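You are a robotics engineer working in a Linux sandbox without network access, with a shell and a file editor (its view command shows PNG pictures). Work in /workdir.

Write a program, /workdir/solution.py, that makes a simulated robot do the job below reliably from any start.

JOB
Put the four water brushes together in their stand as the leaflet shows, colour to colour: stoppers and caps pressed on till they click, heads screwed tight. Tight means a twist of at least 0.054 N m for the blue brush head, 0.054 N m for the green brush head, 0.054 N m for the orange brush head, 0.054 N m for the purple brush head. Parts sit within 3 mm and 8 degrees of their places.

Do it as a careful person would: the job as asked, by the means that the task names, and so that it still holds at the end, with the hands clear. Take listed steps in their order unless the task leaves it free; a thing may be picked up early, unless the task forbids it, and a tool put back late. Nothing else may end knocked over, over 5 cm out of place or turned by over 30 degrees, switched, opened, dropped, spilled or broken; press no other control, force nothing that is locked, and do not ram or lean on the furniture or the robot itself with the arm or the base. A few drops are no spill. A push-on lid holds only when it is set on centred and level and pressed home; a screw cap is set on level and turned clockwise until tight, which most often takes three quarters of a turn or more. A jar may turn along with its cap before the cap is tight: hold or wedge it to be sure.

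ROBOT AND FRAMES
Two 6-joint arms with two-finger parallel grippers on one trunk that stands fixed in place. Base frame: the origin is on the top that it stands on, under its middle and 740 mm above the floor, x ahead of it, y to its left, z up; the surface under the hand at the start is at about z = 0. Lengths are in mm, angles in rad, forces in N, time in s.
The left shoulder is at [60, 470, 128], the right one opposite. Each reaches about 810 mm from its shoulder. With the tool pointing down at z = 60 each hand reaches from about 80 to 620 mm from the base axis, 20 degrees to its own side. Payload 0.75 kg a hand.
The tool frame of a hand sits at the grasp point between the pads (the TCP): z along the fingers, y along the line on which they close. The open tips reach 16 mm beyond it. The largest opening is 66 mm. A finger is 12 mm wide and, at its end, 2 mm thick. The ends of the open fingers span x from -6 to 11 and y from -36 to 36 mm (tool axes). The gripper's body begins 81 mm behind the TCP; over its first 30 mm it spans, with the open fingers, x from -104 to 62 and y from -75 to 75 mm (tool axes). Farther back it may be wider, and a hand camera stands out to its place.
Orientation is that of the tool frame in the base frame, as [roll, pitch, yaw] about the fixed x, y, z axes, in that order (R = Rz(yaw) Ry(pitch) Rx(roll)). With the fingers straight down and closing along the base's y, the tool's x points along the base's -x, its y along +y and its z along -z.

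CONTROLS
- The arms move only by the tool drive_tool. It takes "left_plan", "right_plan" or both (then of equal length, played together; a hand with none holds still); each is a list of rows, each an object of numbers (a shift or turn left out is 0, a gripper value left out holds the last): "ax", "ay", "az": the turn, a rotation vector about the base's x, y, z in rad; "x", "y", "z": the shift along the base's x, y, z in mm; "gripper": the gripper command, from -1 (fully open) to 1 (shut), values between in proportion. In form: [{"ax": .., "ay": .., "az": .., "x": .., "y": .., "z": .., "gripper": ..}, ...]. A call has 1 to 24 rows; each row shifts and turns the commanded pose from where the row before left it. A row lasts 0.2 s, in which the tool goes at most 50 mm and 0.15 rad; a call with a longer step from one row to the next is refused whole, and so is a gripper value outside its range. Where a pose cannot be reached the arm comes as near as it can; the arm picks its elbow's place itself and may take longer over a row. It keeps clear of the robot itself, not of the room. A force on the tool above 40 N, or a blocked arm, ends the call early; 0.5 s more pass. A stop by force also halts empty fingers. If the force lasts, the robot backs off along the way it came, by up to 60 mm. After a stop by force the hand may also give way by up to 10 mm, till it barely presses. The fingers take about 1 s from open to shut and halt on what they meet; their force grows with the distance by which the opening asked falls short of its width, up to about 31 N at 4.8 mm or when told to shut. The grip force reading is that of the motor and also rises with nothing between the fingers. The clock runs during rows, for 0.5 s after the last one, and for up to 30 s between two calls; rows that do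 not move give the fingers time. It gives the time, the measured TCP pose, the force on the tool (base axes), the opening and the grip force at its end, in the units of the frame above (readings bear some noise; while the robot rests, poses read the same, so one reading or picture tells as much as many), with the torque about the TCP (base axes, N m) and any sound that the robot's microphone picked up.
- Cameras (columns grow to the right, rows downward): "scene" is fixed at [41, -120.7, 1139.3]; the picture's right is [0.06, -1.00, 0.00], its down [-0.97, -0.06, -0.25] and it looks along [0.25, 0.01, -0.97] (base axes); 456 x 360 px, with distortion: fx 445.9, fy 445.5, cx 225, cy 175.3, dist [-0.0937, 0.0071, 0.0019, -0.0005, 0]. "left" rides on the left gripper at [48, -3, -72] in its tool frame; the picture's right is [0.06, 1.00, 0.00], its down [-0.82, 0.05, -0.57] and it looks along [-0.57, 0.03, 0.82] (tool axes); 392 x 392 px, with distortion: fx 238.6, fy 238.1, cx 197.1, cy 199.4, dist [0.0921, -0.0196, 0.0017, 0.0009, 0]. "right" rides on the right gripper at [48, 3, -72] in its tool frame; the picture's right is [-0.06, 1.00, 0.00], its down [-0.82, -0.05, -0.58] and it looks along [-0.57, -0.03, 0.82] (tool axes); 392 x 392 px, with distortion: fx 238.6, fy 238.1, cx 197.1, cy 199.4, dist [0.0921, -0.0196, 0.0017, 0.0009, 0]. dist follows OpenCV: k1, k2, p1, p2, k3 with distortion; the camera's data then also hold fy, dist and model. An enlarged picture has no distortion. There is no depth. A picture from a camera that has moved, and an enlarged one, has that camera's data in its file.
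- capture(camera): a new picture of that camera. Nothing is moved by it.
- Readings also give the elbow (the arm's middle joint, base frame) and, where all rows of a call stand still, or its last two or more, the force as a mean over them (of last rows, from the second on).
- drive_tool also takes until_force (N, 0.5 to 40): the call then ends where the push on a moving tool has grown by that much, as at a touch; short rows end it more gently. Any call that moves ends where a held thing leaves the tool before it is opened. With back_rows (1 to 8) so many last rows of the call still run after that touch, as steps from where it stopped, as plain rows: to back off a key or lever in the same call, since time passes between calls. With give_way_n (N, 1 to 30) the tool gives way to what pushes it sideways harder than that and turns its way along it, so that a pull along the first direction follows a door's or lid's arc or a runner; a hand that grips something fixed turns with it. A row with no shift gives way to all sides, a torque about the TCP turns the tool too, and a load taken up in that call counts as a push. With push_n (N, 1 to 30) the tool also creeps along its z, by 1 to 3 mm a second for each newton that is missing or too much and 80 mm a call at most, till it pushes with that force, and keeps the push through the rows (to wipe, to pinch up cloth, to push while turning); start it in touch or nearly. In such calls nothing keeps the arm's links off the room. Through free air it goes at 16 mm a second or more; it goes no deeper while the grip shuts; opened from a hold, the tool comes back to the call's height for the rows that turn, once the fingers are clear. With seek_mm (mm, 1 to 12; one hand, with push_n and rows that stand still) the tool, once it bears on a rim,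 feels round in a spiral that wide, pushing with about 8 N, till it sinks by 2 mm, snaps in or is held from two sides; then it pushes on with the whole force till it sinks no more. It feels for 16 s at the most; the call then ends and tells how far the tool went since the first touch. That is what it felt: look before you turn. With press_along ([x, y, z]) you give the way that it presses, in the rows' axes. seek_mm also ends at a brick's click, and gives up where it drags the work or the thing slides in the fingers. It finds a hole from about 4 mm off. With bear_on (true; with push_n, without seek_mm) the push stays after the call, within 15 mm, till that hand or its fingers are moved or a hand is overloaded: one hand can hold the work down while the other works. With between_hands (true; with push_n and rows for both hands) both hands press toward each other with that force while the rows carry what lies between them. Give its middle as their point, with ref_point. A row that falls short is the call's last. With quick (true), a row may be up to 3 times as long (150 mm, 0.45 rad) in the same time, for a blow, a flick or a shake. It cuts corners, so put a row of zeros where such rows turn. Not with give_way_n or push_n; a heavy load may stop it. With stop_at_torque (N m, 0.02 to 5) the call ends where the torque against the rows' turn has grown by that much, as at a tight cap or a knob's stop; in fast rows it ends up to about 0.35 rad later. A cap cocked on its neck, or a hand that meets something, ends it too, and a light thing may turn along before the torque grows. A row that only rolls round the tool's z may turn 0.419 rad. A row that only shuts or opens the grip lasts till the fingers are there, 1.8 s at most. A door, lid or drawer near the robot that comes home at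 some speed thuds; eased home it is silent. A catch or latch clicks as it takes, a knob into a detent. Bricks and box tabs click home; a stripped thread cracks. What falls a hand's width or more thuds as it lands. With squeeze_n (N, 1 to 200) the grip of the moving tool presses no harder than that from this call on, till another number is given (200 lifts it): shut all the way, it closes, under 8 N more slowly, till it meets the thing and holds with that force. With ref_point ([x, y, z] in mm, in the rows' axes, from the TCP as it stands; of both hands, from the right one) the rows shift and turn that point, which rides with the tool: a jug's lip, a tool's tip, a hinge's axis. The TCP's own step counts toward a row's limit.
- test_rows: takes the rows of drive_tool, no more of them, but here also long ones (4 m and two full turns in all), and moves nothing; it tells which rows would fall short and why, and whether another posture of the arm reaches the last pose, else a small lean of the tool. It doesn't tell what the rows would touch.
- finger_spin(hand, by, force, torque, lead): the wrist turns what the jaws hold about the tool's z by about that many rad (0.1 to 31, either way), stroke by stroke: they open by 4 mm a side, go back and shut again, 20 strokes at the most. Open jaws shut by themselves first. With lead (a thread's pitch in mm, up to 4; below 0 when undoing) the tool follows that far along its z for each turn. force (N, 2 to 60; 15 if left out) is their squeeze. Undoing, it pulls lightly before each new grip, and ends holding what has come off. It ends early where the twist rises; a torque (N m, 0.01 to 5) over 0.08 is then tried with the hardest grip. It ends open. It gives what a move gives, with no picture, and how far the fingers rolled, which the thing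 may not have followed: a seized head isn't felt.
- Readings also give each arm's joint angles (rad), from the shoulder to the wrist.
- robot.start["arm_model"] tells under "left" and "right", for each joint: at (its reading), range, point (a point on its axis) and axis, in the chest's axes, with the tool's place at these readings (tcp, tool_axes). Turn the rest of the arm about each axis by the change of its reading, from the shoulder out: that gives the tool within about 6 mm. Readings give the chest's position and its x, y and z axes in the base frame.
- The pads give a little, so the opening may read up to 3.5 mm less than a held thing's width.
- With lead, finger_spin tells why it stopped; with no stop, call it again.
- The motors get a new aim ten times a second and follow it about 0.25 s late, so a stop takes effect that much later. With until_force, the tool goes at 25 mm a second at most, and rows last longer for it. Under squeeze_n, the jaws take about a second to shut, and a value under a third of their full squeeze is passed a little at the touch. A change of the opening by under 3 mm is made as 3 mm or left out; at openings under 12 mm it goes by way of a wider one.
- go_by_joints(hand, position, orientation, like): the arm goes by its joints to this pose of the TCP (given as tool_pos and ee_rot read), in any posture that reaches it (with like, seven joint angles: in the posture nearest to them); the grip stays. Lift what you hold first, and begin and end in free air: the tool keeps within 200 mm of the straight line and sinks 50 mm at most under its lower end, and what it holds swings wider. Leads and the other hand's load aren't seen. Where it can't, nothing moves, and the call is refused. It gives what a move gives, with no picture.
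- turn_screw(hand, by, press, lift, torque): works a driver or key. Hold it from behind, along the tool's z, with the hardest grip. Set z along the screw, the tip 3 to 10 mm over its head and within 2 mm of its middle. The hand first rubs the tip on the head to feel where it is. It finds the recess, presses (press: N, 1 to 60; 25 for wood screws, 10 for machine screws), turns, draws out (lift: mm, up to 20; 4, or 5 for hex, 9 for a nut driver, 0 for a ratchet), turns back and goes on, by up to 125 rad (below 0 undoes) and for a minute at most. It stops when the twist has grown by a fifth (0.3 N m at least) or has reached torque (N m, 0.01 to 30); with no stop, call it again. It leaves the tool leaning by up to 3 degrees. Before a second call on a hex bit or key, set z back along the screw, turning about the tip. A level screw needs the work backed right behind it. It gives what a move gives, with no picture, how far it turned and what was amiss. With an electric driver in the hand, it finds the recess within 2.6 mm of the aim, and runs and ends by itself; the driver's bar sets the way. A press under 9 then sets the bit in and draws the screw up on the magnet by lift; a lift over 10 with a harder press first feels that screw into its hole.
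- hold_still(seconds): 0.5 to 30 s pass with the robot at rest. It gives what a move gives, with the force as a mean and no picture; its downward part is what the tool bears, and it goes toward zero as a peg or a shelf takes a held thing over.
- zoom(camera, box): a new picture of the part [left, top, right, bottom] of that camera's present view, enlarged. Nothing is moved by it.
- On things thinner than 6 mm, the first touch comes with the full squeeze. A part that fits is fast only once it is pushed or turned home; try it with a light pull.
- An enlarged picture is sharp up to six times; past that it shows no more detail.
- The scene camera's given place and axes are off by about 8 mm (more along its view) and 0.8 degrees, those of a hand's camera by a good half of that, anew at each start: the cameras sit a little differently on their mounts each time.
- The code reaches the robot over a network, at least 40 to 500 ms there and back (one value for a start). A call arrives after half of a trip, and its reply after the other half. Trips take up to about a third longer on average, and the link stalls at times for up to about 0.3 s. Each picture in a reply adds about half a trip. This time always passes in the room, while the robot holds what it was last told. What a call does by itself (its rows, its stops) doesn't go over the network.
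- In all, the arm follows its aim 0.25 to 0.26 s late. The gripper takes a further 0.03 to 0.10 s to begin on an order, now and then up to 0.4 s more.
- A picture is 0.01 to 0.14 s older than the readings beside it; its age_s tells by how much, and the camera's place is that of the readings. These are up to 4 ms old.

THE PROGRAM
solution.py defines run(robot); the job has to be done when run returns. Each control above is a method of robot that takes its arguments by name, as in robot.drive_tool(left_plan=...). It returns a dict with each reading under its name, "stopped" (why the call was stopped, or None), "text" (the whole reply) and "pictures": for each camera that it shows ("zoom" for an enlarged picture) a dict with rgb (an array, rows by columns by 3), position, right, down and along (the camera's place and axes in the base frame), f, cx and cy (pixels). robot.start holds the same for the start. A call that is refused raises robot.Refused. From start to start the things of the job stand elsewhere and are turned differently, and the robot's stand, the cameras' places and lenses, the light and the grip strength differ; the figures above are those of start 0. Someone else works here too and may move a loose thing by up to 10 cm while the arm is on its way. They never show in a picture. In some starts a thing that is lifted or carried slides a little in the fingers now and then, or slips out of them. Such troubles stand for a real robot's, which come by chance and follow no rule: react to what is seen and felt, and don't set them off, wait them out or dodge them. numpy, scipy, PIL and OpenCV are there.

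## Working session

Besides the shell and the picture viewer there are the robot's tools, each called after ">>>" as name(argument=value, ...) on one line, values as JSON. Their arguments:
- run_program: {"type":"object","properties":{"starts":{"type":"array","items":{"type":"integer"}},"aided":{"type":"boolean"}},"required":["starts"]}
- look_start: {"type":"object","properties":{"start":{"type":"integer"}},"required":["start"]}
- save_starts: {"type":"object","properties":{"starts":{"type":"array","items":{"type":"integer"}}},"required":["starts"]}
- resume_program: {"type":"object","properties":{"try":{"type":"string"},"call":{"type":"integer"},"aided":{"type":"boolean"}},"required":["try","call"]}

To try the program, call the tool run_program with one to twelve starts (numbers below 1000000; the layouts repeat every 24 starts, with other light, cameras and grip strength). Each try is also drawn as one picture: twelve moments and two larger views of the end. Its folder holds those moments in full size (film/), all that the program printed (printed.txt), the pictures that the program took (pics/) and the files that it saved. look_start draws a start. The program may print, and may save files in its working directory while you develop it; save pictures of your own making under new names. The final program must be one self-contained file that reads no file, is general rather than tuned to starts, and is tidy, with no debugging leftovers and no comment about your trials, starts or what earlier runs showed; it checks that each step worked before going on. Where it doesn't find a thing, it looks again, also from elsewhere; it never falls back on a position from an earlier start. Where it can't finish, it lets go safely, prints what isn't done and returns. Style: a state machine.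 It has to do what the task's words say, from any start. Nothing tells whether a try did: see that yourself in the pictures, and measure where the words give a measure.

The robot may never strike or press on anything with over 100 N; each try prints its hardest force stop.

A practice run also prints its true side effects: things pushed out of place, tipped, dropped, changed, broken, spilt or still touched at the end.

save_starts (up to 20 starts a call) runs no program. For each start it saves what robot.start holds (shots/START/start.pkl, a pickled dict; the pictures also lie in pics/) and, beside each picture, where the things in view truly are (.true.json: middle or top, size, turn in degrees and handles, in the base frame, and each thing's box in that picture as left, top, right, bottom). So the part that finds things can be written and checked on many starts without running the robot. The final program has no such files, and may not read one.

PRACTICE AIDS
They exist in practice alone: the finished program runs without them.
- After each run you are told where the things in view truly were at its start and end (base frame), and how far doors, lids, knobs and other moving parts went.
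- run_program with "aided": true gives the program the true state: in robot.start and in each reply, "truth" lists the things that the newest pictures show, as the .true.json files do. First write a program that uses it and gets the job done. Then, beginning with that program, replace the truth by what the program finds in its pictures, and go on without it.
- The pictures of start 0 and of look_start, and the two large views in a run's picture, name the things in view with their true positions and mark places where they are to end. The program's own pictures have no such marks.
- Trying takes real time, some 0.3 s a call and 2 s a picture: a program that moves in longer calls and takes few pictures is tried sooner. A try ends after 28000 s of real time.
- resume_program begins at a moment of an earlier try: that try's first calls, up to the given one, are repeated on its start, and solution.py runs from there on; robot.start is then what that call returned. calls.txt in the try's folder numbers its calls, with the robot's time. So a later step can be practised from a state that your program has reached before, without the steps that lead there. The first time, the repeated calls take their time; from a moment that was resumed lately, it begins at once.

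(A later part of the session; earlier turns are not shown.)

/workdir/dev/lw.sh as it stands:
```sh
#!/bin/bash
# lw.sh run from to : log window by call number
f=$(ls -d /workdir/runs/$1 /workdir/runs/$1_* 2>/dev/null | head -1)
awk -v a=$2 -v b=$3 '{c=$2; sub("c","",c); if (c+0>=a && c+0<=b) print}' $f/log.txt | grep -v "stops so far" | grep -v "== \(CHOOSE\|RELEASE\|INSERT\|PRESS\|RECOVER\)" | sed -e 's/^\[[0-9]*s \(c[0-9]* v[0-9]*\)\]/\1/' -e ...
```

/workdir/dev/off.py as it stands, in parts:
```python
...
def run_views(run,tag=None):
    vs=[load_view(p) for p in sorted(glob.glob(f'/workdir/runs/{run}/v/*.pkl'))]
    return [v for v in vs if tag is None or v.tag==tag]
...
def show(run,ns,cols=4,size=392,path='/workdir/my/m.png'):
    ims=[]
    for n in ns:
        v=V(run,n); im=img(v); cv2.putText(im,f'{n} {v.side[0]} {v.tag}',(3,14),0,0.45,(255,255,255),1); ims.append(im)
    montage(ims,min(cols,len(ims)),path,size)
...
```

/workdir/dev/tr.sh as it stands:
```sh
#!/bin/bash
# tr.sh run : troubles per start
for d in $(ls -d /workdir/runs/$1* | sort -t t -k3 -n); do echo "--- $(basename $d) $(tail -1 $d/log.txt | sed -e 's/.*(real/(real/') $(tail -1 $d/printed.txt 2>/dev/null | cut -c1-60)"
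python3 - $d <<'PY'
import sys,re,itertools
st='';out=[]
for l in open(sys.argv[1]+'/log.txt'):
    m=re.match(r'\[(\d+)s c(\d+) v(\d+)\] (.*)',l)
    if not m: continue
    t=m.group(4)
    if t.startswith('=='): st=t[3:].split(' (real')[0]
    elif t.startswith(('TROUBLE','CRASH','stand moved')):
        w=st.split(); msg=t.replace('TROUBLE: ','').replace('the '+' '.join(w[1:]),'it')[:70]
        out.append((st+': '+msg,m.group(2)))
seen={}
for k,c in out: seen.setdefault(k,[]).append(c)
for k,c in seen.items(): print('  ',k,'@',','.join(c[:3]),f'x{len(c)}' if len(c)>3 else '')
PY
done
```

>>> run_program(starts=[13,0,5,6,9,14,17,22], aided=true)

```text
start 13: the program ran to its end; ended at 1772 s after 1167 calls; force stops 0; side effects: none; picture: runs/033_start13/film.png
truly, at the start (base frame, mm): brush stand middle [347.0, -30.0, 23.0], turned -91.0 degrees; blue brush barrel middle [212.0, 164.0, 8.0], turned -101.0 degrees; green brush barrel middle [462.0, 308.0, 8.0], turned -109.0 degrees; orange brush barrel middle [351.0, 182.0, 8.0], turned -108.0 degrees; blue stopper middle [284.0, -251.0, 14.0], turned -44.0 degrees; blue brush head middle [326.0, -414.0, 10.0], turned -110.0 degrees; blue brush cap middle [245.0, -29.0, 9.0], turned -164.0 degrees; green brush head middle [259.0, -407.0, 10.0], turned 131.0 degrees; green brush cap middle [459.0, 60.0, 9.0], turned -65.0 degrees; orange stopper middle [266.0, -107.0, 6.0], turned -109.0 degrees; orange brush head middle [466.0, 119.0, 8.0], turned -98.0 degrees; orange brush cap middle [455.0, -192.0, 9.0], turned -60.0 degrees; purple brush head middle [183.0, -137.0, 8.0], turned -152.0 degrees; purple brush cap middle [323.0, -229.0, 23.0], turned -12.0 degrees; leaflet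 middle [619.0, -16.0, 133.0], turned -88.0 degrees; peg board middle [340.0, -275.0, 11.0], turned -90.0 degrees
truly, at the end (base frame, mm): brush stand middle [347.0, -30.0, 23.0], turned -91.0 degrees; green brush barrel middle [352.0, 0.0, 65.0], turned -95.0 degrees; orange brush barrel middle [350.0, -60.0, 65.0], turned 86.0 degrees; purple brush barrel middle [348.0, -120.0, 65.0], turned -94.0 degrees; blue brush cap middle [353.0, 60.0, 150.0], turned -160.0 degrees; green brush head middle [352.0, 0.0, 131.0], turned 178.0 degrees; green brush cap middle [352.0, 0.0, 150.0], turned -170.0 degrees; orange brush head middle [350.0, -60.0, 132.0], turned 175.0 degrees; orange brush cap middle [350.0, -60.0, 150.0], turned 157.0 degrees; purple brush head middle [348.0, -120.0, 133.0], turned -47.0 degrees; purple brush cap middle [348.0, -120.0, 150.0], turned -66.0 degrees; pink eraser middle [310.0, 445.0, 7.0], turned -98.0 degrees; blotting block middle [390.0, 455.0, 10.0], turned -84.0 degrees; pocket brush middle [317.0, 552.0, 15.0], turned -90.0 degrees; sketching pen middle [273.0, 552.0, 15.0], turned -90.0 degrees; little water cup middle [390.0, 525.0, 11.0], turned 90.0 degrees
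All four brushes are put together.

start 0: the program ran to its end; ended at 2178 s after 1149 calls; force stops 1, the hardest at 40 N; side effects: none; picture: runs/033_start0/film.png
truly, at the start (base frame, mm): brush stand middle [312.0, 25.0, 23.0], turned -1.0 degrees; blue brush barrel middle [282.0, 168.0, 8.0], turned -90.0 degrees; green brush barrel middle [208.0, 265.0, 8.0], turned -130.0 degrees; orange brush barrel middle [345.0, 106.0, 8.0], turned -97.0 degrees; purple brush barrel middle [426.0, 211.0, 8.0], turned -68.0 degrees; blue stopper middle [200.0, -68.0, 6.0], turned 142.0 degrees; blue brush head middle [338.0, -76.0, 10.0], turned -114.0 degrees; blue brush cap middle [307.0, -162.0, 9.0], turned 107.0 degrees; green stopper middle [202.0, -127.0, 6.0], turned -152.0 degrees; green brush head middle [448.0, -136.0, 10.0], turned -72.0 degrees; green brush cap middle [288.0, -86.0, 9.0], turned -83.0 degrees; orange stopper middle [437.0, -189.0, 6.0], turned 47.0 degrees; orange brush head middle [397.0, -500.0, 8.0], turned -40.0 degrees; orange brush cap middle [348.0, -195.0, 9.0], turned -43.0 degrees; purple stopper middle [362.0, -472.0, 6.0], turned -12.0 degrees; purple brush head middle [246.0, -458.0, 8.0], turned -108.0 degrees
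truly, at the end (base frame, mm): brush stand middle [312.0, 25.0, 23.0], turned -1.0 degrees; blue brush barrel middle [221.0, 31.0, 65.0], turned 175.0 degrees; green brush barrel middle [281.0, 30.0, 65.0], turned 175.0 degrees; orange brush barrel middle [342.0, 29.0, 65.0], turned 176.0 degrees; purple brush barrel middle [402.0, 27.0, 65.0], turned 179.0 degrees; blue brush head middle [221.0, 31.0, 129.0], turned -157.0 degrees; blue brush cap middle [221.0, 31.0, 150.0], turned -177.0 degrees; green brush head middle [281.0, 30.0, 131.0], turned -21.0 degrees; green brush cap middle [281.0, 30.0, 150.0], turned -46.0 degrees; orange brush head middle [342.0, 29.0, 132.0], turned -78.0 degrees; orange brush cap middle [342.0, 29.0, 150.0], turned -63.0 degrees; purple brush head middle [402.0, 27.0, 133.0], turned -79.0 degrees; purple brush cap middle [402.0, 27.0, 150.0], turned -76.0 degrees; pocket brush middle [317.0, 502.0, 15.0], turned -90.0 degrees; pink eraser middle [310.0, 395.0, 7.0], turned -98.0 degrees; sketching pen middle [273.0, 502.0, 15.0], turned -90.0 degrees
All four brushes are put together.

start 5: the program ran to its end; ended at 1870 s after 1124 calls; force stops 0; side effects: none; picture: runs/033_start5/film.png
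truly, at the start (base frame, mm): brush stand middle [352.0, -87.0, 23.0], turned -177.0 degrees; blue brush barrel middle [331.0, 217.0, 8.0], turned -91.0 degrees; green brush barrel middle [221.0, 208.0, 8.0], turned -121.0 degrees; orange brush barrel middle [229.0, 82.0, 8.0], turned -87.0 degrees; purple brush barrel middle [313.0, 302.0, 8.0], turned -90.0 degrees; blue stopper middle [521.0, -227.0, 6.0], turned -29.0 degrees; blue brush head middle [219.0, -209.0, 10.0], turned -23.0 degrees; blue brush cap middle [291.0, -230.0, 23.0], turned -160.0 degrees; green stopper middle [223.0, -305.0, 6.0], turned 168.0 degrees; green brush head middle [306.0, -183.0, 24.0], turned -30.0 degrees; green brush cap middle [384.0, 28.0, 9.0], turned -55.0 degrees; orange stopper middle [396.0, -440.0, 6.0], turned 76.0 degrees; orange brush head middle [361.0, -229.0, 23.0], turned 127.0 degrees; orange brush cap middle [414.0, -307.0, 23.0], turned -18.0 degrees; purple stopper middle [415.0, -393.0, 6.0], turned -120.0 degrees; purple brush head middle [269.0, -381.0, 15.0], turned 166.0 degrees
truly, at the end (base frame, mm): brush stand middle [352.0, -87.0, 23.0], turned -177.0 degrees; blue brush barrel middle [443.0, -86.0, 65.0], turned -177.0 degrees; green brush barrel middle [382.0, -89.0, 65.0], turned 178.0 degrees; orange brush barrel middle [322.0, -92.0, 65.0], turned 179.0 degrees; purple brush barrel middle [262.0, -96.0, 65.0], turned -176.0 degrees; blue brush head middle [443.0, -86.0, 129.0], turned -112.0 degrees; blue brush cap middle [443.0, -86.0, 150.0], turned 174.0 degrees; green brush head middle [382.0, -89.0, 131.0], turned -94.0 degrees; green brush cap middle [382.0, -89.0, 150.0], turned 72.0 degrees; orange brush head middle [322.0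, -92.0, 132.0], turned -71.0 degrees; orange brush cap middle [322.0, -92.0, 150.0], turned -113.0 degrees; purple brush head middle [262.0, -96.0, 133.0], turned 138.0 degrees; purple brush cap middle [262.0, -96.0, 150.0], turned 66.0 degrees; pink eraser middle [310.0, 445.0, 7.0], turned -98.0 degrees; blotting block middle [390.0, 455.0, 10.0], turned -84.0 degrees; pocket brush middle [317.0, 552.0, 15.0], turned -90.0 degrees
All four brushes are put together.

start 6: the program ran to its end; ended at 2207 s after 1242 calls; force stops 0; side effects: none; picture: runs/033_start6/film.png
truly, at the start (base frame, mm): brush stand middle [346.0, -18.0, 23.0], turned -89.0 degrees; blue brush barrel middle [458.0, 221.0, 8.0], turned -103.0 degrees; green brush barrel middle [210.0, 281.0, 8.0], turned -129.0 degrees; orange brush barrel middle [205.0, 145.0, 8.0], turned -65.0 degrees; purple brush barrel middle [322.0, 302.0, 8.0], turned -107.0 degrees; blue stopper middle [269.0, -31.0, 6.0], turned 67.0 degrees; blue brush head middle [484.0, -320.0, 10.0], turned -137.0 degrees; blue brush cap middle [408.0, -419.0, 9.0], turned 9.0 degrees; green stopper middle [178.0, -147.0, 6.0], turned -135.0 degrees; green brush head middle [444.0, -332.0, 10.0], turned 66.0 degrees; green brush cap middle [464.0, -259.0, 9.0], turned -84.0 degrees; orange brush head middle [449.0, 64.0, 8.0], turned -125.0 degrees; orange brush cap middle [301.0, -303.0, 23.0], turned -46.0 degrees; purple stopper middle [188.0, -101.0, 6.0], turned 115.0 degrees; purple brush head middle [249.0, -93.0, 8.0], turned -74.0 degrees; purple brush cap middle [250.0, -439.0, 9.0], turned -104.0 degrees
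truly, at the end (base frame, mm): brush stand middle [345.0, -18.0, 23.0], turned -90.0 degrees; blue brush barrel middle [348.0, 72.0, 65.0], turned -94.0 degrees; green brush barrel middle [349.0, 12.0, 65.0], turned -94.0 degrees; orange brush barrel middle [349.0, -48.0, 65.0], turned -91.0 degrees; purple brush barrel middle [349.0, -108.0, 65.0], turned 90.0 degrees; blue brush head middle [348.0, 72.0, 129.0], turned 176.0 degrees; blue brush cap middle [348.0, 72.0, 150.0], turned -154.0 degrees; green brush head middle [349.0, 12.0, 131.0], turned 75.0 degrees; green brush cap middle [349.0, 12.0, 150.0], turned -111.0 degrees; orange brush head middle [349.0, -48.0, 132.0], turned 151.0 degrees; orange brush cap middle [349.0, -48.0, 150.0], turned 159.0 degrees; purple brush head middle [349.0, -108.0, 133.0], turned -42.0 degrees; purple brush cap middle [349.0, -108.0, 150.0], turned -42.0 degrees; pocket brush middle [317.0, 552.0, 15.0], turned -90.0 degrees; sketching pen middle [273.0, 552.0, 15.0], turned -90.0 degrees; peg board middle [331.0, -289.0, 11.0], turned -90.0 degrees
All four brushes are put together.

start 9: the program ran to its end; ended at 1704 s after 1152 calls; force stops 0; side effects: none; picture: runs/033_start9/film.png
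truly, at the start (base frame, mm): brush stand middle [266.0, 52.0, 23.0], turned 175.0 degrees; blue brush barrel middle [219.0, 200.0, 8.0], turned -83.0 degrees; green brush barrel middle [403.0, 338.0, 8.0], turned -81.0 degrees; orange brush barrel middle [245.0, 145.0, 8.0], turned -84.0 degrees; blue brush head middle [347.0, -94.0, 10.0], turned -76.0 degrees; blue brush cap middle [135.0, -153.0, 9.0], turned -177.0 degrees; green stopper middle [106.0, -18.0, 6.0], turned 24.0 degrees; green brush head middle [293.0, -222.0, 22.0], turned 76.0 degrees; green brush cap middle [411.0, -363.0, 9.0], turned 4.0 degrees; orange stopper middle [249.0, -136.0, 6.0], turned -65.0 degrees; orange brush head middle [155.0, -201.0, 8.0], turned 179.0 degrees; orange brush cap middle [184.0, -367.0, 9.0], turned -21.0 degrees; purple stopper middle [188.0, -50.0, 6.0], turned 82.0 degrees; purple brush head middle [215.0, -108.0, 8.0], turned -82.0 degrees; purple brush cap middle [369.0, -186.0, 23.0], turned 132.0 degrees; leaflet middle [538.0, 20.0, 133.0], turned -93.0 degrees
truly, at the end (base frame, mm): brush stand middle [266.0, 52.0, 23.0], turned 175.0 degrees; blue brush barrel middle [355.0, 41.0, 65.0], turned 171.0 degrees; green brush barrel middle [295.0, 45.0, 65.0], turned 171.0 degrees; orange brush barrel middle [236.0, 50.0, 65.0], turned -5.0 degrees; purple brush barrel middle [175.0, 55.0, 65.0], turned 172.0 degrees; blue brush head middle [355.0, 41.0, 129.0], turned -85.0 degrees; blue brush cap middle [355.0, 41.0, 150.0], turned -68.0 degrees; green brush head middle [295.0, 45.0, 131.0], turned 7.0 degrees; green brush cap middle [295.0, 45.0, 150.0], turned -83.0 degrees; orange brush head middle [236.0, 50.0, 132.0], turned -91.0 degrees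; orange brush cap middle [236.0, 50.0, 150.0], turned -50.0 degrees; purple brush head middle [175.0, 55.0, 133.0], turned -74.0 degrees; purple brush cap middle [175.0, 55.0, 150.0], turned 179.0 degrees; blotting block middle [340.0, 455.0, 10.0], turned -84.0 degrees; pink eraser middle [260.0, 445.0, 7.0], turned -98.0 degrees; little water cup middle [340.0, 525.0, 11.0], turned 90.0 degrees
All four brushes are put together.

start 14: the program ran to its end; ended at 1846 s after 1203 calls; force stops 0; side effects: none; picture: runs/033_start14/film.png
truly, at the start (base frame, mm): brush stand middle [255.0, -128.0, 23.0], turned -176.0 degrees; blue brush barrel middle [345.0, 157.0, 8.0], turned -82.0 degrees; green brush barrel middle [296.0, 294.0, 8.0], turned -62.0 degrees; orange brush barrel middle [211.0, 66.0, 8.0], turned -124.0 degrees; purple brush barrel middle [206.0, 201.0, 8.0], turned -82.0 degrees; blue stopper middle [444.0, -317.0, 6.0], turned 42.0 degrees; blue brush head middle [309.0, -443.0, 10.0], turned 46.0 degrees; blue brush cap middle [200.0, -332.0, 9.0], turned -78.0 degrees; green stopper middle [427.0, -141.0, 6.0], turned 78.0 degrees; green brush head middle [274.0, -457.0, 10.0], turned -57.0 degrees; green brush cap middle [282.0, -385.0, 23.0], turned -11.0 degrees; orange brush head middle [170.0, -18.0, 8.0], turned -22.0 degrees; orange brush cap middle [220.0, -293.0, 9.0], turned -121.0 degrees; purple brush head middle [192.0, -236.0, 8.0], turned -19.0 degrees; purple brush cap middle [350.0, -20.0, 9.0], turned -76.0 degrees; little water cup middle [390.0, 475.0, 11.0], turned 90.0 degrees
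truly, at the end (base frame, mm): brush stand middle [255.0, -128.0, 23.0], turned -176.0 degrees; blue brush barrel middle [345.0, -126.0, 65.0], turned 178.0 degrees; green brush barrel middle [285.0, -130.0, 65.0], turned -178.0 degrees; orange brush barrel middle [225.0, -134.0, 65.0], turned -179.0 degrees; purple brush barrel middle [165.0, -138.0, 65.0], turned -179.0 degrees; blue brush head middle [345.0, -126.0, 129.0], turned -115.0 degrees; blue brush cap middle [345.0, -126.0, 150.0], turned -41.0 degrees; green brush head middle [285.0, -130.0, 131.0], turned -67.0 degrees; green brush cap middle [285.0, -130.0, 150.0], turned -80.0 degrees; orange brush head middle [225.0, -134.0, 132.0], turned -62.0 degrees; orange brush cap middle [225.0, -134.0, 150.0], turned -60.0 degrees; purple brush head middle [165.0, -138.0, 133.0], turned 167.0 degrees; purple brush cap middle [165.0, -138.0, 150.0], turned -152.0 degrees; pocket brush middle [317.0, 502.0, 15.0], turned -90.0 degrees; pink eraser middle [310.0, 395.0, 7.0], turned -98.0 degrees; sketching pen middle [273.0, 502.0, 15.0], turned -90.0 degrees
All four brushes are put together.

start 17: the program ran to its end; ended at 1856 s after 1220 calls; force stops 0; side effects: none; picture: runs/033_start17/film.png
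truly, at the start (base frame, mm): brush stand middle [353.0, -26.0, 23.0], turned -89.0 degrees; blue brush barrel middle [330.0, 212.0, 8.0], turned -94.0 degrees; green brush barrel middle [230.0, 315.0, 8.0], turned -68.0 degrees; orange brush barrel middle [453.0, 151.0, 8.0], turned -68.0 degrees; purple brush barrel middle [422.0, 257.0, 8.0], turned -92.0 degrees; blue stopper middle [464.0, -240.0, 6.0], turned 45.0 degrees; blue brush head middle [294.0, -395.0, 10.0], turned -89.0 degrees; blue brush cap middle [442.0, -31.0, 9.0], turned 12.0 degrees; green brush head middle [230.0, -249.0, 10.0], turned -117.0 degrees; green brush cap middle [505.0, -175.0, 9.0], turned -107.0 degrees; orange brush head middle [212.0, -313.0, 8.0], turned -127.0 degrees; orange brush cap middle [266.0, -152.0, 9.0], turned -32.0 degrees; purple brush head middle [427.0, 33.0, 9.0], turned -14.0 degrees; peg board middle [340.0, -275.0, 11.0], turned -90.0 degrees; leaflet middle [624.0, -15.0, 133.0], turned -89.0 degrees; pink eraser middle [310.0, 445.0, 7.0], turned -98.0 degrees
truly, at the end (base frame, mm): brush stand middle [353.0, -26.0, 23.0], turned -89.0 degrees; blue brush barrel middle [354.0, 63.0, 65.0], turned -88.0 degrees; green brush barrel middle [356.0, 4.0, 65.0], turned -90.0 degrees; orange brush barrel middle [358.0, -56.0, 65.0], turned -89.0 degrees; purple brush barrel middle [359.0, -116.0, 65.0], turned -89.0 degrees; blue brush head middle [354.0, 64.0, 129.0], turned -176.0 degrees; blue brush cap middle [354.0, 64.0, 150.0], turned -154.0 degrees; green brush head middle [356.0, 4.0, 131.0], turned 161.0 degrees; green brush cap middle [356.0, 4.0, 150.0], turned 167.0 degrees; orange brush head middle [358.0, -56.0, 132.0], turned 118.0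 degrees; orange brush cap middle [358.0, -56.0, 150.0], turned 179.0 degrees; purple brush head middle [359.0, -116.0, 133.0], turned 167.0 degrees; purple brush cap middle [359.0, -116.0, 150.0], turned -96.0 degrees; pink eraser middle [310.0, 445.0, 7.0], turned -98.0 degrees; blotting block middle [390.0, 455.0, 10.0], turned -84.0 degrees; pocket brush middle [317.0, 552.0, 15.0], turned -90.0 degrees
All four brushes are put together.

start 22: the program ran to its end; ended at 1864 s after 1228 calls; force stops 0; side effects: none; picture: runs/033_start22/film.png
truly, at the start (base frame, mm): brush stand middle [355.0, -76.0, 23.0], turned -84.0 degrees; blue brush barrel middle [207.0, 155.0, 8.0], turned -127.0 degrees; green brush barrel middle [271.0, 302.0, 8.0], turned -92.0 degrees; orange brush barrel middle [430.0, 129.0, 8.0], turned -70.0 degrees; purple brush barrel middle [286.0, 241.0, 8.0], turned -108.0 degrees; blue brush head middle [267.0, -298.0, 24.0], turned 110.0 degrees; blue brush cap middle [121.0, -165.0, 9.0], turned -141.0 degrees; green stopper middle [450.0, -296.0, 6.0], turned -145.0 degrees; green brush head middle [209.0, -464.0, 10.0], turned -97.0 degrees; green brush cap middle [373.0, -415.0, 23.0], turned -53.0 degrees; orange stopper middle [469.0, -385.0, 6.0], turned 39.0 degrees; orange brush head middle [118.0, -205.0, 8.0], turned 96.0 degrees; orange brush cap middle [162.0, -178.0, 9.0], turned -157.0 degrees; purple stopper middle [343.0, -496.0, 6.0], turned -76.0 degrees; purple brush head middle [239.0, -52.0, 8.0], turned -126.0 degrees; purple brush cap middle [257.0, -87.0, 9.0], turned -120.0 degrees
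truly, at the end (base frame, mm): brush stand middle [355.0, -76.0, 23.0], turned -84.0 degrees; blue brush barrel middle [349.0, 14.0, 65.0], turned -88.0 degrees; green brush barrel middle [355.0, -46.0, 65.0], turned -88.0 degrees; orange brush barrel middle [362.0, -106.0, 65.0], turned -89.0 degrees; purple brush barrel middle [368.0, -165.0, 65.0], turned -84.0 degrees; blue brush head middle [349.0, 14.0, 129.0], turned 154.0 degrees; blue brush cap middle [349.0, 14.0, 150.0], turned -177.0 degrees; green brush head middle [355.0, -46.0, 131.0], turned -164.0 degrees; green brush cap middle [355.0, -46.0, 150.0], turned 151.0 degrees; orange brush head middle [362.0, -106.0, 132.0], turned 108.0 degrees; orange brush cap middle [362.0, -106.0, 150.0], turned 121.0 degrees; purple brush head middle [368.0, -165.0, 133.0], turned -81.0 degrees; purple brush cap middle [368.0, -165.0, 150.0], turned -71.0 degrees; pocket brush middle [317.0, 502.0, 15.0], turned -90.0 degrees; blotting block middle [390.0, 405.0, 10.0], turned -84.0 degrees; sketching pen middle [273.0, 502.0, 15.0], turned -90.0 degrees
All four brushes are put together.
```

```bash
cd /workdir/dev; cp -r src src_033; ./tr.sh 033 | grep -v "INJECTED\|slipped out\|left the tool" | cut -c1-140; n=$(grep "passed its limit" ../runs/033_start0/log.txt | sed -e 's/^\[[0-9]*s c\([0-9]*\).*/\1/' | head -1); ./lw.sh 033_start0 $((n-22)) $((n+12)); cat > /tmp/t.py <<'E'
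from off import *
vs=[v for v in run_views('033_start13') if v.tag.startswith(('RELEASE purple barrel','RELEASE orange barrel','INSPECT orange barrel'))]
print([(v.path[-8:-4],v.tag) for v in vs])
show('033_start13',[int(v.path[-8:-4]) for v in vs][:8],4,330)
E
PYTHONPATH=.:$PYTHONPATH python3 /tmp/t.py
```

```text
--- 033_start0 (real 2859 cpu 97) All four brushes are put together.
--- 033_start5 (real 2539 cpu 98) All four brushes are put together.
   INSPECT green head: it does not look right @ 789 
--- 033_start6 (real 2958 cpu 113) All four brushes are put together.
   TAKE purple barrel: the fingers missed it @ 265 
   INSPECT purple barrel: it is not where it was @ 268 
--- 033_start9 (real 2522 cpu 101) All four brushes are put together.
--- 033_start13 (real 2558 cpu 101) All four brushes are put together.
   TAKE purple barrel: the fingers missed it @ 251 
   INSPECT purple barrel: it is not where it was @ 256 
--- 033_start14 (real 2664 cpu 129) All four brushes are put together.
   TAKE orange barrel: it has moved @ 205 
   INSPECT orange barrel: it is not where it was @ 209 
   INSPECT purple stopper: it does not look right @ 519 
--- 033_start17 (real 2679 cpu 122) All four brushes are put together.
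   TAKE orange barrel: it has moved @ 199 
--- 033_start22 (real 2645 cpu 111) All four brushes are put together.
   TAKE orange stopper: it has moved @ 437 
   INSPECT orange stopper: it is not where it was @ 440 
c495 v107 press 28 [0.59 0.96 0.6 ] [-5.9 -4.97 15.96] 10.40
c496 v107 press 36 [0.91 1.13 0.58] [-0.38 -0.6 21.32] 10.40
c497 v107 press 44 [1.03 1.4 0.46] [ 3.32 2.3 26.31] 10.40
c504 v109 == CHECK purple stopper
c504 v109 seating purple stopper 0.84 57 place 0.94 120
c504 v109 sits [ 0.39 -0.33 0.92 -1.16 -0.65 -0.92]
c504 v109 truth [ 2.15 -0.29 -0.26]
c504 v109 == PUSH_HOME purple stopper
c511 v109 press 12 [-1.16 0.24 -1.01] [-1.58 1.58 5.48] 0.00
c512 v109 press 20 [-0.65 0.58 -1.7 ] [ 6.55 -8.39 15.18] 0.00
c513 v109 press 28 [-1.45 0.98 -1.97] [-4.9 5.55 13.75] 0.00
c514 v109 press 36 [-1.57 1.58 -2.79] [-4.19 5.17 18.71] 0.00
c515 v109 press 44 [-1.67 1.5 -2.75] [-2.59 3.44 23.61] 0.00
c516 v109 press 52 [-2.04 2.36 -2.85] [-6.28 7.28 27.13] 0.00
c517 v109 reply drive_tool left ['heard: snap', 'stopped in row 7 (left hand): the force on the tool passed its limit at 40 N (the readings are from after the stop)']
c517 v109 press 60 [-2.57 0.8 -2.5 ] [ 1.7 -3.1 3.3] heard: snap 0.00
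c519 v109 == CHECK purple stopper
c527 v111 seating purple stopper 0.99 68 place 0.89 98
c527 v111 sits [ 0.23 0.03 0.2 0.03 -0.49 2.55]
c527 v111 truth [ 2.55 -0.46 -0.25]
c527 v111 == INSPECT blue head
[('0050', 'INSPECT orange barrel'), ('0051', 'INSPECT orange barrel'), ('0061', 'INSPECT orange barrel'), ('0062', 'INSPECT orange barrel'), ('0067', 'RELEASE orange barrel'), ('0068', 'RELEASE orange barrel'), ('0076', 'RELEASE purple barrel'), ('0077', 'RELEASE purple barrel')]
```

View /workdir/my/m.png

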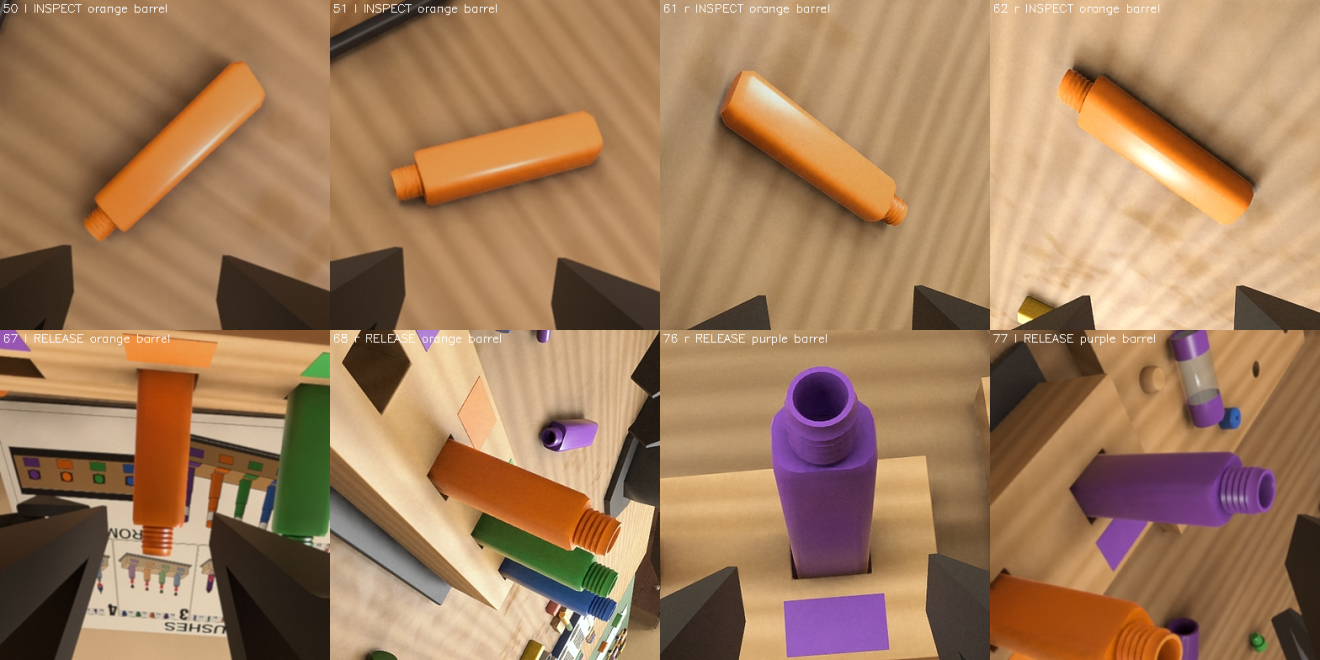

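```bash
cd /workdir/runs && python3 - <<'E'
import glob,re,collections
import numpy as np
for f in sorted(glob.glob('02[69]_*/log.txt')+glob.glob('03[023]_*/log.txt')):
    st='';last=collections.OrderedDict();k=0
    for l in open(f):
        t=l.split('] ',1)[-1]
        if t.startswith('=='): st=t[3:].split(' (real')[0];k+=1
        elif t.startswith('press') and st.startswith('PUSH_HOME'):
            v=re.findall(r'\[([^\]]*)\]',t); F=np.array(v[1].split(),float)
            last[k,st[10:]]=(t.split()[1],round(F[2]),'snap' if 'snap' in t else '-')
    if last: print(f[:-8],[(a[1],*b) for a,b in last.items()])
E
```

```text
026_start1 [('blue stopper', '28', 17, 'snap')]
026_start4 [('blue stopper', '44', 22, 'snap'), ('green stopper', '28', 14, 'snap'), ('orange cap', '44', 27, '-'), ('purple cap', '44', 20, '-')]
026_start6 [('blue stopper', '28', 16, 'snap'), ('purple cap', '44', 30, '-'), ('purple cap', '44', 21, '-')]
029_start10 [('purple stopper', '28', 14, 'snap'), ('purple cap', '44', 22, '-'), ('purple cap', '44', 27, '-')]
029_start11 [('green cap', '36', 22, '-'), ('orange cap', '44', 26, '-'), ('purple cap', '28', 21, '-'), ('purple cap', '44', 24, '-')]
029_start12 [('purple cap', '44', 31, '-'), ('purple cap', '44', 20, '-')]
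029_start13 [('purple stopper', '36', 20, 'snap'), ('green cap', '44', 21, '-'), ('purple cap', '44', 30, '-'), ('purple cap', '44', 27, '-')]
029_start14 [('purple stopper', '28', 15, 'snap'), ('orange cap', '44', 22, '-'), ('orange cap', '44', 22, '-'), ('purple cap', '44', 22, '-'), ('purple cap', '44', 24, '-')]
029_start15 [('blue stopper', '44', 28, 'snap'), ('orange cap', '44', 17, '-'), ('orange cap', '44', 28, '-')]
029_start16 [('green stopper', '36', 22, 'snap'), ('orange stopper', '28', 14, 'snap'), ('green cap', '20', 18, '-'), ('purple cap', '44', 23, '-'), ('purple cap', '44', 27, '-')]
029_start17 [('blue stopper', '44', 22, 'snap')]
029_start18 [('green stopper', '20', 8, 'snap'), ('purple stopper', '28', 16, 'snap'), ('purple cap', '44', 23, '-')]
029_start2 [('orange stopper', '28', 15, 'snap'), ('orange cap', '44', 23, '-'), ('orange cap', '44', 23, '-')]
029_start3 [('orange cap', '36', 23, '-'), ('purple cap', '44', 25, '-'), ('purple cap', '44', 29, '-')]
029_start8 [('green stopper', '36', 21, 'snap'), ('purple stopper', '44', 23, 'snap'), ('orange cap', '44', 23, '-')]
030_start0 [('green cap', '36', 23, '-'), ('orange cap', '44', 20, '-')]
030_start10 [('green cap', '44', 21, '-'), ('purple cap', '36', 22, '-'), ('purple cap', '44', 28, '-')]
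030_start12 [('purple stopper', '36', 22, 'snap'), ('green cap', '44', 24, '-'), ('orange cap', '44', 29, '-'), ('purple cap', '44', 28, '-'), ('purple cap', '44', 22, '-')]
030_start15 [('purple stopper', '36', 19, 'snap'), ('orange cap', '36', 22, '-')]
030_start19 [('green stopper', '36', 19, 'snap'), ('blue cap', '44', 20, '-'), ('orange cap', '44', 17, '-'), ('purple cap', '44', 19, '-')]
030_start20 [('orange stopper', '28', 14, 'snap'), ('orange cap', '36', 23, '-')]
030_start21 [('blue stopper', '28', 14, 'snap'), ('orange stopper', '36', 16, 'snap'), ('green cap', '44', 24, '-'), ('orange cap', '36', 22, '-'), ('purple cap', '44', 23, '-')]
030_start22 [('orange stopper', '28', 16, 'snap'), ('orange cap', '44', 26, '-'), ('purple cap', '44', 24, '-'), ('purple cap', '44', 26, '-')]
030_start23 [('green stopper', '44', 26, 'snap'), ('orange cap', '44', 24, '-'), ('orange cap', '36', 24, '-'), ('purple cap', '44', 25, '-')]
030_start31 [('blue stopper', '44', 23, 'snap'), ('purple stopper', '36', 19, 'snap'), ('green cap', '44', 24, '-'), ('purple cap', '44', 32, '-'), ('purple cap', '44', 28, '-')]
030_start33 [('blue stopper', '12', 10, 'snap'), ('orange stopper', '28', 19, 'snap'), ('orange cap', '36', 22, '-'), ('purple cap', '44', 30, '-')]
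030_start42 [('green cap', '36', 23, '-'), ('purple cap', '44', 30, '-')]
032_start25 [('orange cap', '36', 23, '-'), ('purple cap', '44', 25, '-'), ('purple cap', '44', 21, '-')]
032_start26 [('green stopper', '36', 21, 'snap'), ('orange cap', '44', 22, '-')]
032_start27 [('blue stopper', '36', 17, 'snap'), ('green stopper', '36', 16, 'snap'), ('orange stopper', '20', 9, 'snap'), ('green cap', '44', 24, '-'), ('orange cap', '44', 19, '-'), ('purple cap', '44', 24, '-'), ('purple cap', '36', 24, '-'), ('purple cap', '36', 24, '-')]
032_start28 [('orange cap', '44', 21, '-'), ('purple cap', '44', 23, '-')]
032_start29 [('orange cap', '44', 27, '-')]
032_start30 [('blue stopper', '36', 21, 'snap'), ('green stopper', '20', 12, 'snap'), ('green cap', '44', 25, '-'), ('orange cap', '44', 31, '-'), ('orange cap', '44', 26, '-'), ('purple cap', '36', 24, '-')]
032_start32 [('orange cap', '36', 24, '-'), ('purple cap', '44', 29, '-')]
032_start35 [('blue stopper', '44', 23, 'snap'), ('green cap', '44', 24, '-')]
032_start37 [('green stopper', '20', 15, 'snap'), ('green cap', '44', 20, '-'), ('orange cap', '44', 20, '-'), ('purple cap', '44', 25, '-'), ('purple cap', '36', 22, '-')]
032_start44 [('blue stopper', '28', 18, 'snap'), ('purple stopper', '36', 21, 'snap'), ('orange cap', '36', 25, '-'), ('purple cap', '44', 27, '-')]
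032_start45 [('blue stopper', '44', 21, 'snap'), ('purple stopper', '60', -1, 'snap'), ('green cap', '36', 24, '-'), ('orange cap', '44', 30, '-')]
032_start66 [('green stopper', '36', 19, 'snap')]
033_start0 [('blue stopper', '36', 19, 'snap'), ('purple stopper', '60', 3, 'snap')]
033_start13 [('green stopper', '36', 17, 'snap'), ('green cap', '36', 25, '-')]
033_start14 [('orange cap', '44', 20, '-'), ('purple cap', '44', 23, '-'), ('purple cap', '44', 23, '-')]
033_start17 [('blue stopper', '36', 22, 'snap')]
033_start22 [('purple stopper', '20', 10, 'snap'), ('green cap', '44', 27, '-'), ('purple cap', '36', 23, '-'), ('purple cap', '36', 24, '-'), ('purple cap', '44', 25, '-'), ('orange cap', '44', 25, '-')]
033_start5 [('orange cap', '44', 26, '-')]
033_start6 [('blue stopper', '36', 23, 'snap'), ('green stopper', '28', 20, 'snap'), ('purple stopper', '36', 21, 'snap'), ('purple cap', '44', 29, '-'), ('purple cap', '44', 24, '-')]
033_start9 [('green cap', '36', 23, '-'), ('purple cap', '44', 25, '-')]
```

```bash
cd /workdir/dev && for r in 033_start22 033_start14; do awk '/== .* (purple|orange) cap/{p=1} /== .* (blue|green) cap/{p=0} p' ../runs/$r/log.txt | grep "sits\|truth\|snap'\|pop\|== PUSH\|seating" | sed -e 's/^\[[0-9]*s //' -e 's/(real.*//' | cut -c1-110; done
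```

```text
c1087 v189]    reply drive_tool right ['heard: snap']
c1094 v191] seating purple cap 0.97 121 place 0.78 76
c1094 v191] sits [ 0.13  0.06  1.35 -0.14  0.31 -0.99]
c1094 v191] truth [3.56 2.52 1.01]
c1094 v191] == PUSH_HOME purple cap 
c1116 v193] seating purple cap 0.88 125 place 0.76 94
c1116 v193] sits [-0.34 -0.    2.52 -0.18 -0.8   0.93]
c1116 v193] truth [3.92 2.17 0.84]
c1116 v193] == PUSH_HOME purple cap 
c1136 v195] seating purple cap 0.93 141 place 0.64 81
c1136 v195] sits [ 0.14 -0.12  2.53 -0.03  0.19  0.7 ]
c1136 v195] truth [3.88 2.26 0.43]
c1136 v195] == PUSH_HOME purple cap 
c1157 v197] seating purple cap 0.93 140 place 0.74 100
c1157 v197] sits [-0.25 -0.1   1.81 -0.02 -0.14  0.7 ]
c1157 v197] truth [ 3.43  1.3  -0.22]
c1195 v204]    reply drive_tool right ['heard: snap']
c1202 v206] seating orange cap 0.88 124 place 0.76 73
c1202 v206] sits [-0.16  0.03  1.6   0.04  0.17  0.2 ]
c1202 v206] truth [3.87 3.   0.81]
c1202 v206] == PUSH_HOME orange cap 
c1224 v208] seating orange cap 0.95 140 place 0.72 96
c1224 v208] sits [ 0.02  0.03 -0.4   0.11  0.01 -0.3 ]
c1224 v208] truth [ 3.46  2.36 -0.24]
c1053 v197]    reply drive_tool right ['heard: snap']
c1060 v199] seating orange cap 0.79 111 place 0.77 86
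c1060 v199] sits [-0.06 -0.01  1.99 -0.04  0.15  0.49]
c1060 v199] truth [-0.63 -0.88  1.28]
c1060 v199] == PUSH_HOME orange cap 
c1081 v201] seating orange cap 0.92 132 place 0.72 89
c1081 v201] sits [-0.17  0.1   1.09 -0.16 -0.27  1.45]
c1081 v201] truth [ 0.51 -0.13  0.61]
c1145 v211]    reply drive_tool right ['heard: snap']
c1152 v213] seating purple cap 0.98 118 place 0.81 79
c1152 v213] sits [-0.07 -0.22  1.82 -0.34  0.56  0.79]
c1152 v213] truth [-1.2   2.06  1.59]
c1152 v213] == PUSH_HOME purple cap 
c1176 v215] seating purple cap 0.99 126 place 0.66 57
c1176 v215] sits [ 0.12  0.08  2.07  0.39  0.29 -0.47]
c1176 v215] truth [0.28 0.93 0.84]
c1176 v215] == PUSH_HOME purple cap 
c1197 v217] seating purple cap 0.99 148 place 0.70 91
c1197 v217] sits [-0.01  0.21  2.1   0.09 -0.1  -1.14]
c1197 v217] truth [0.06 0.32 0.51]
```

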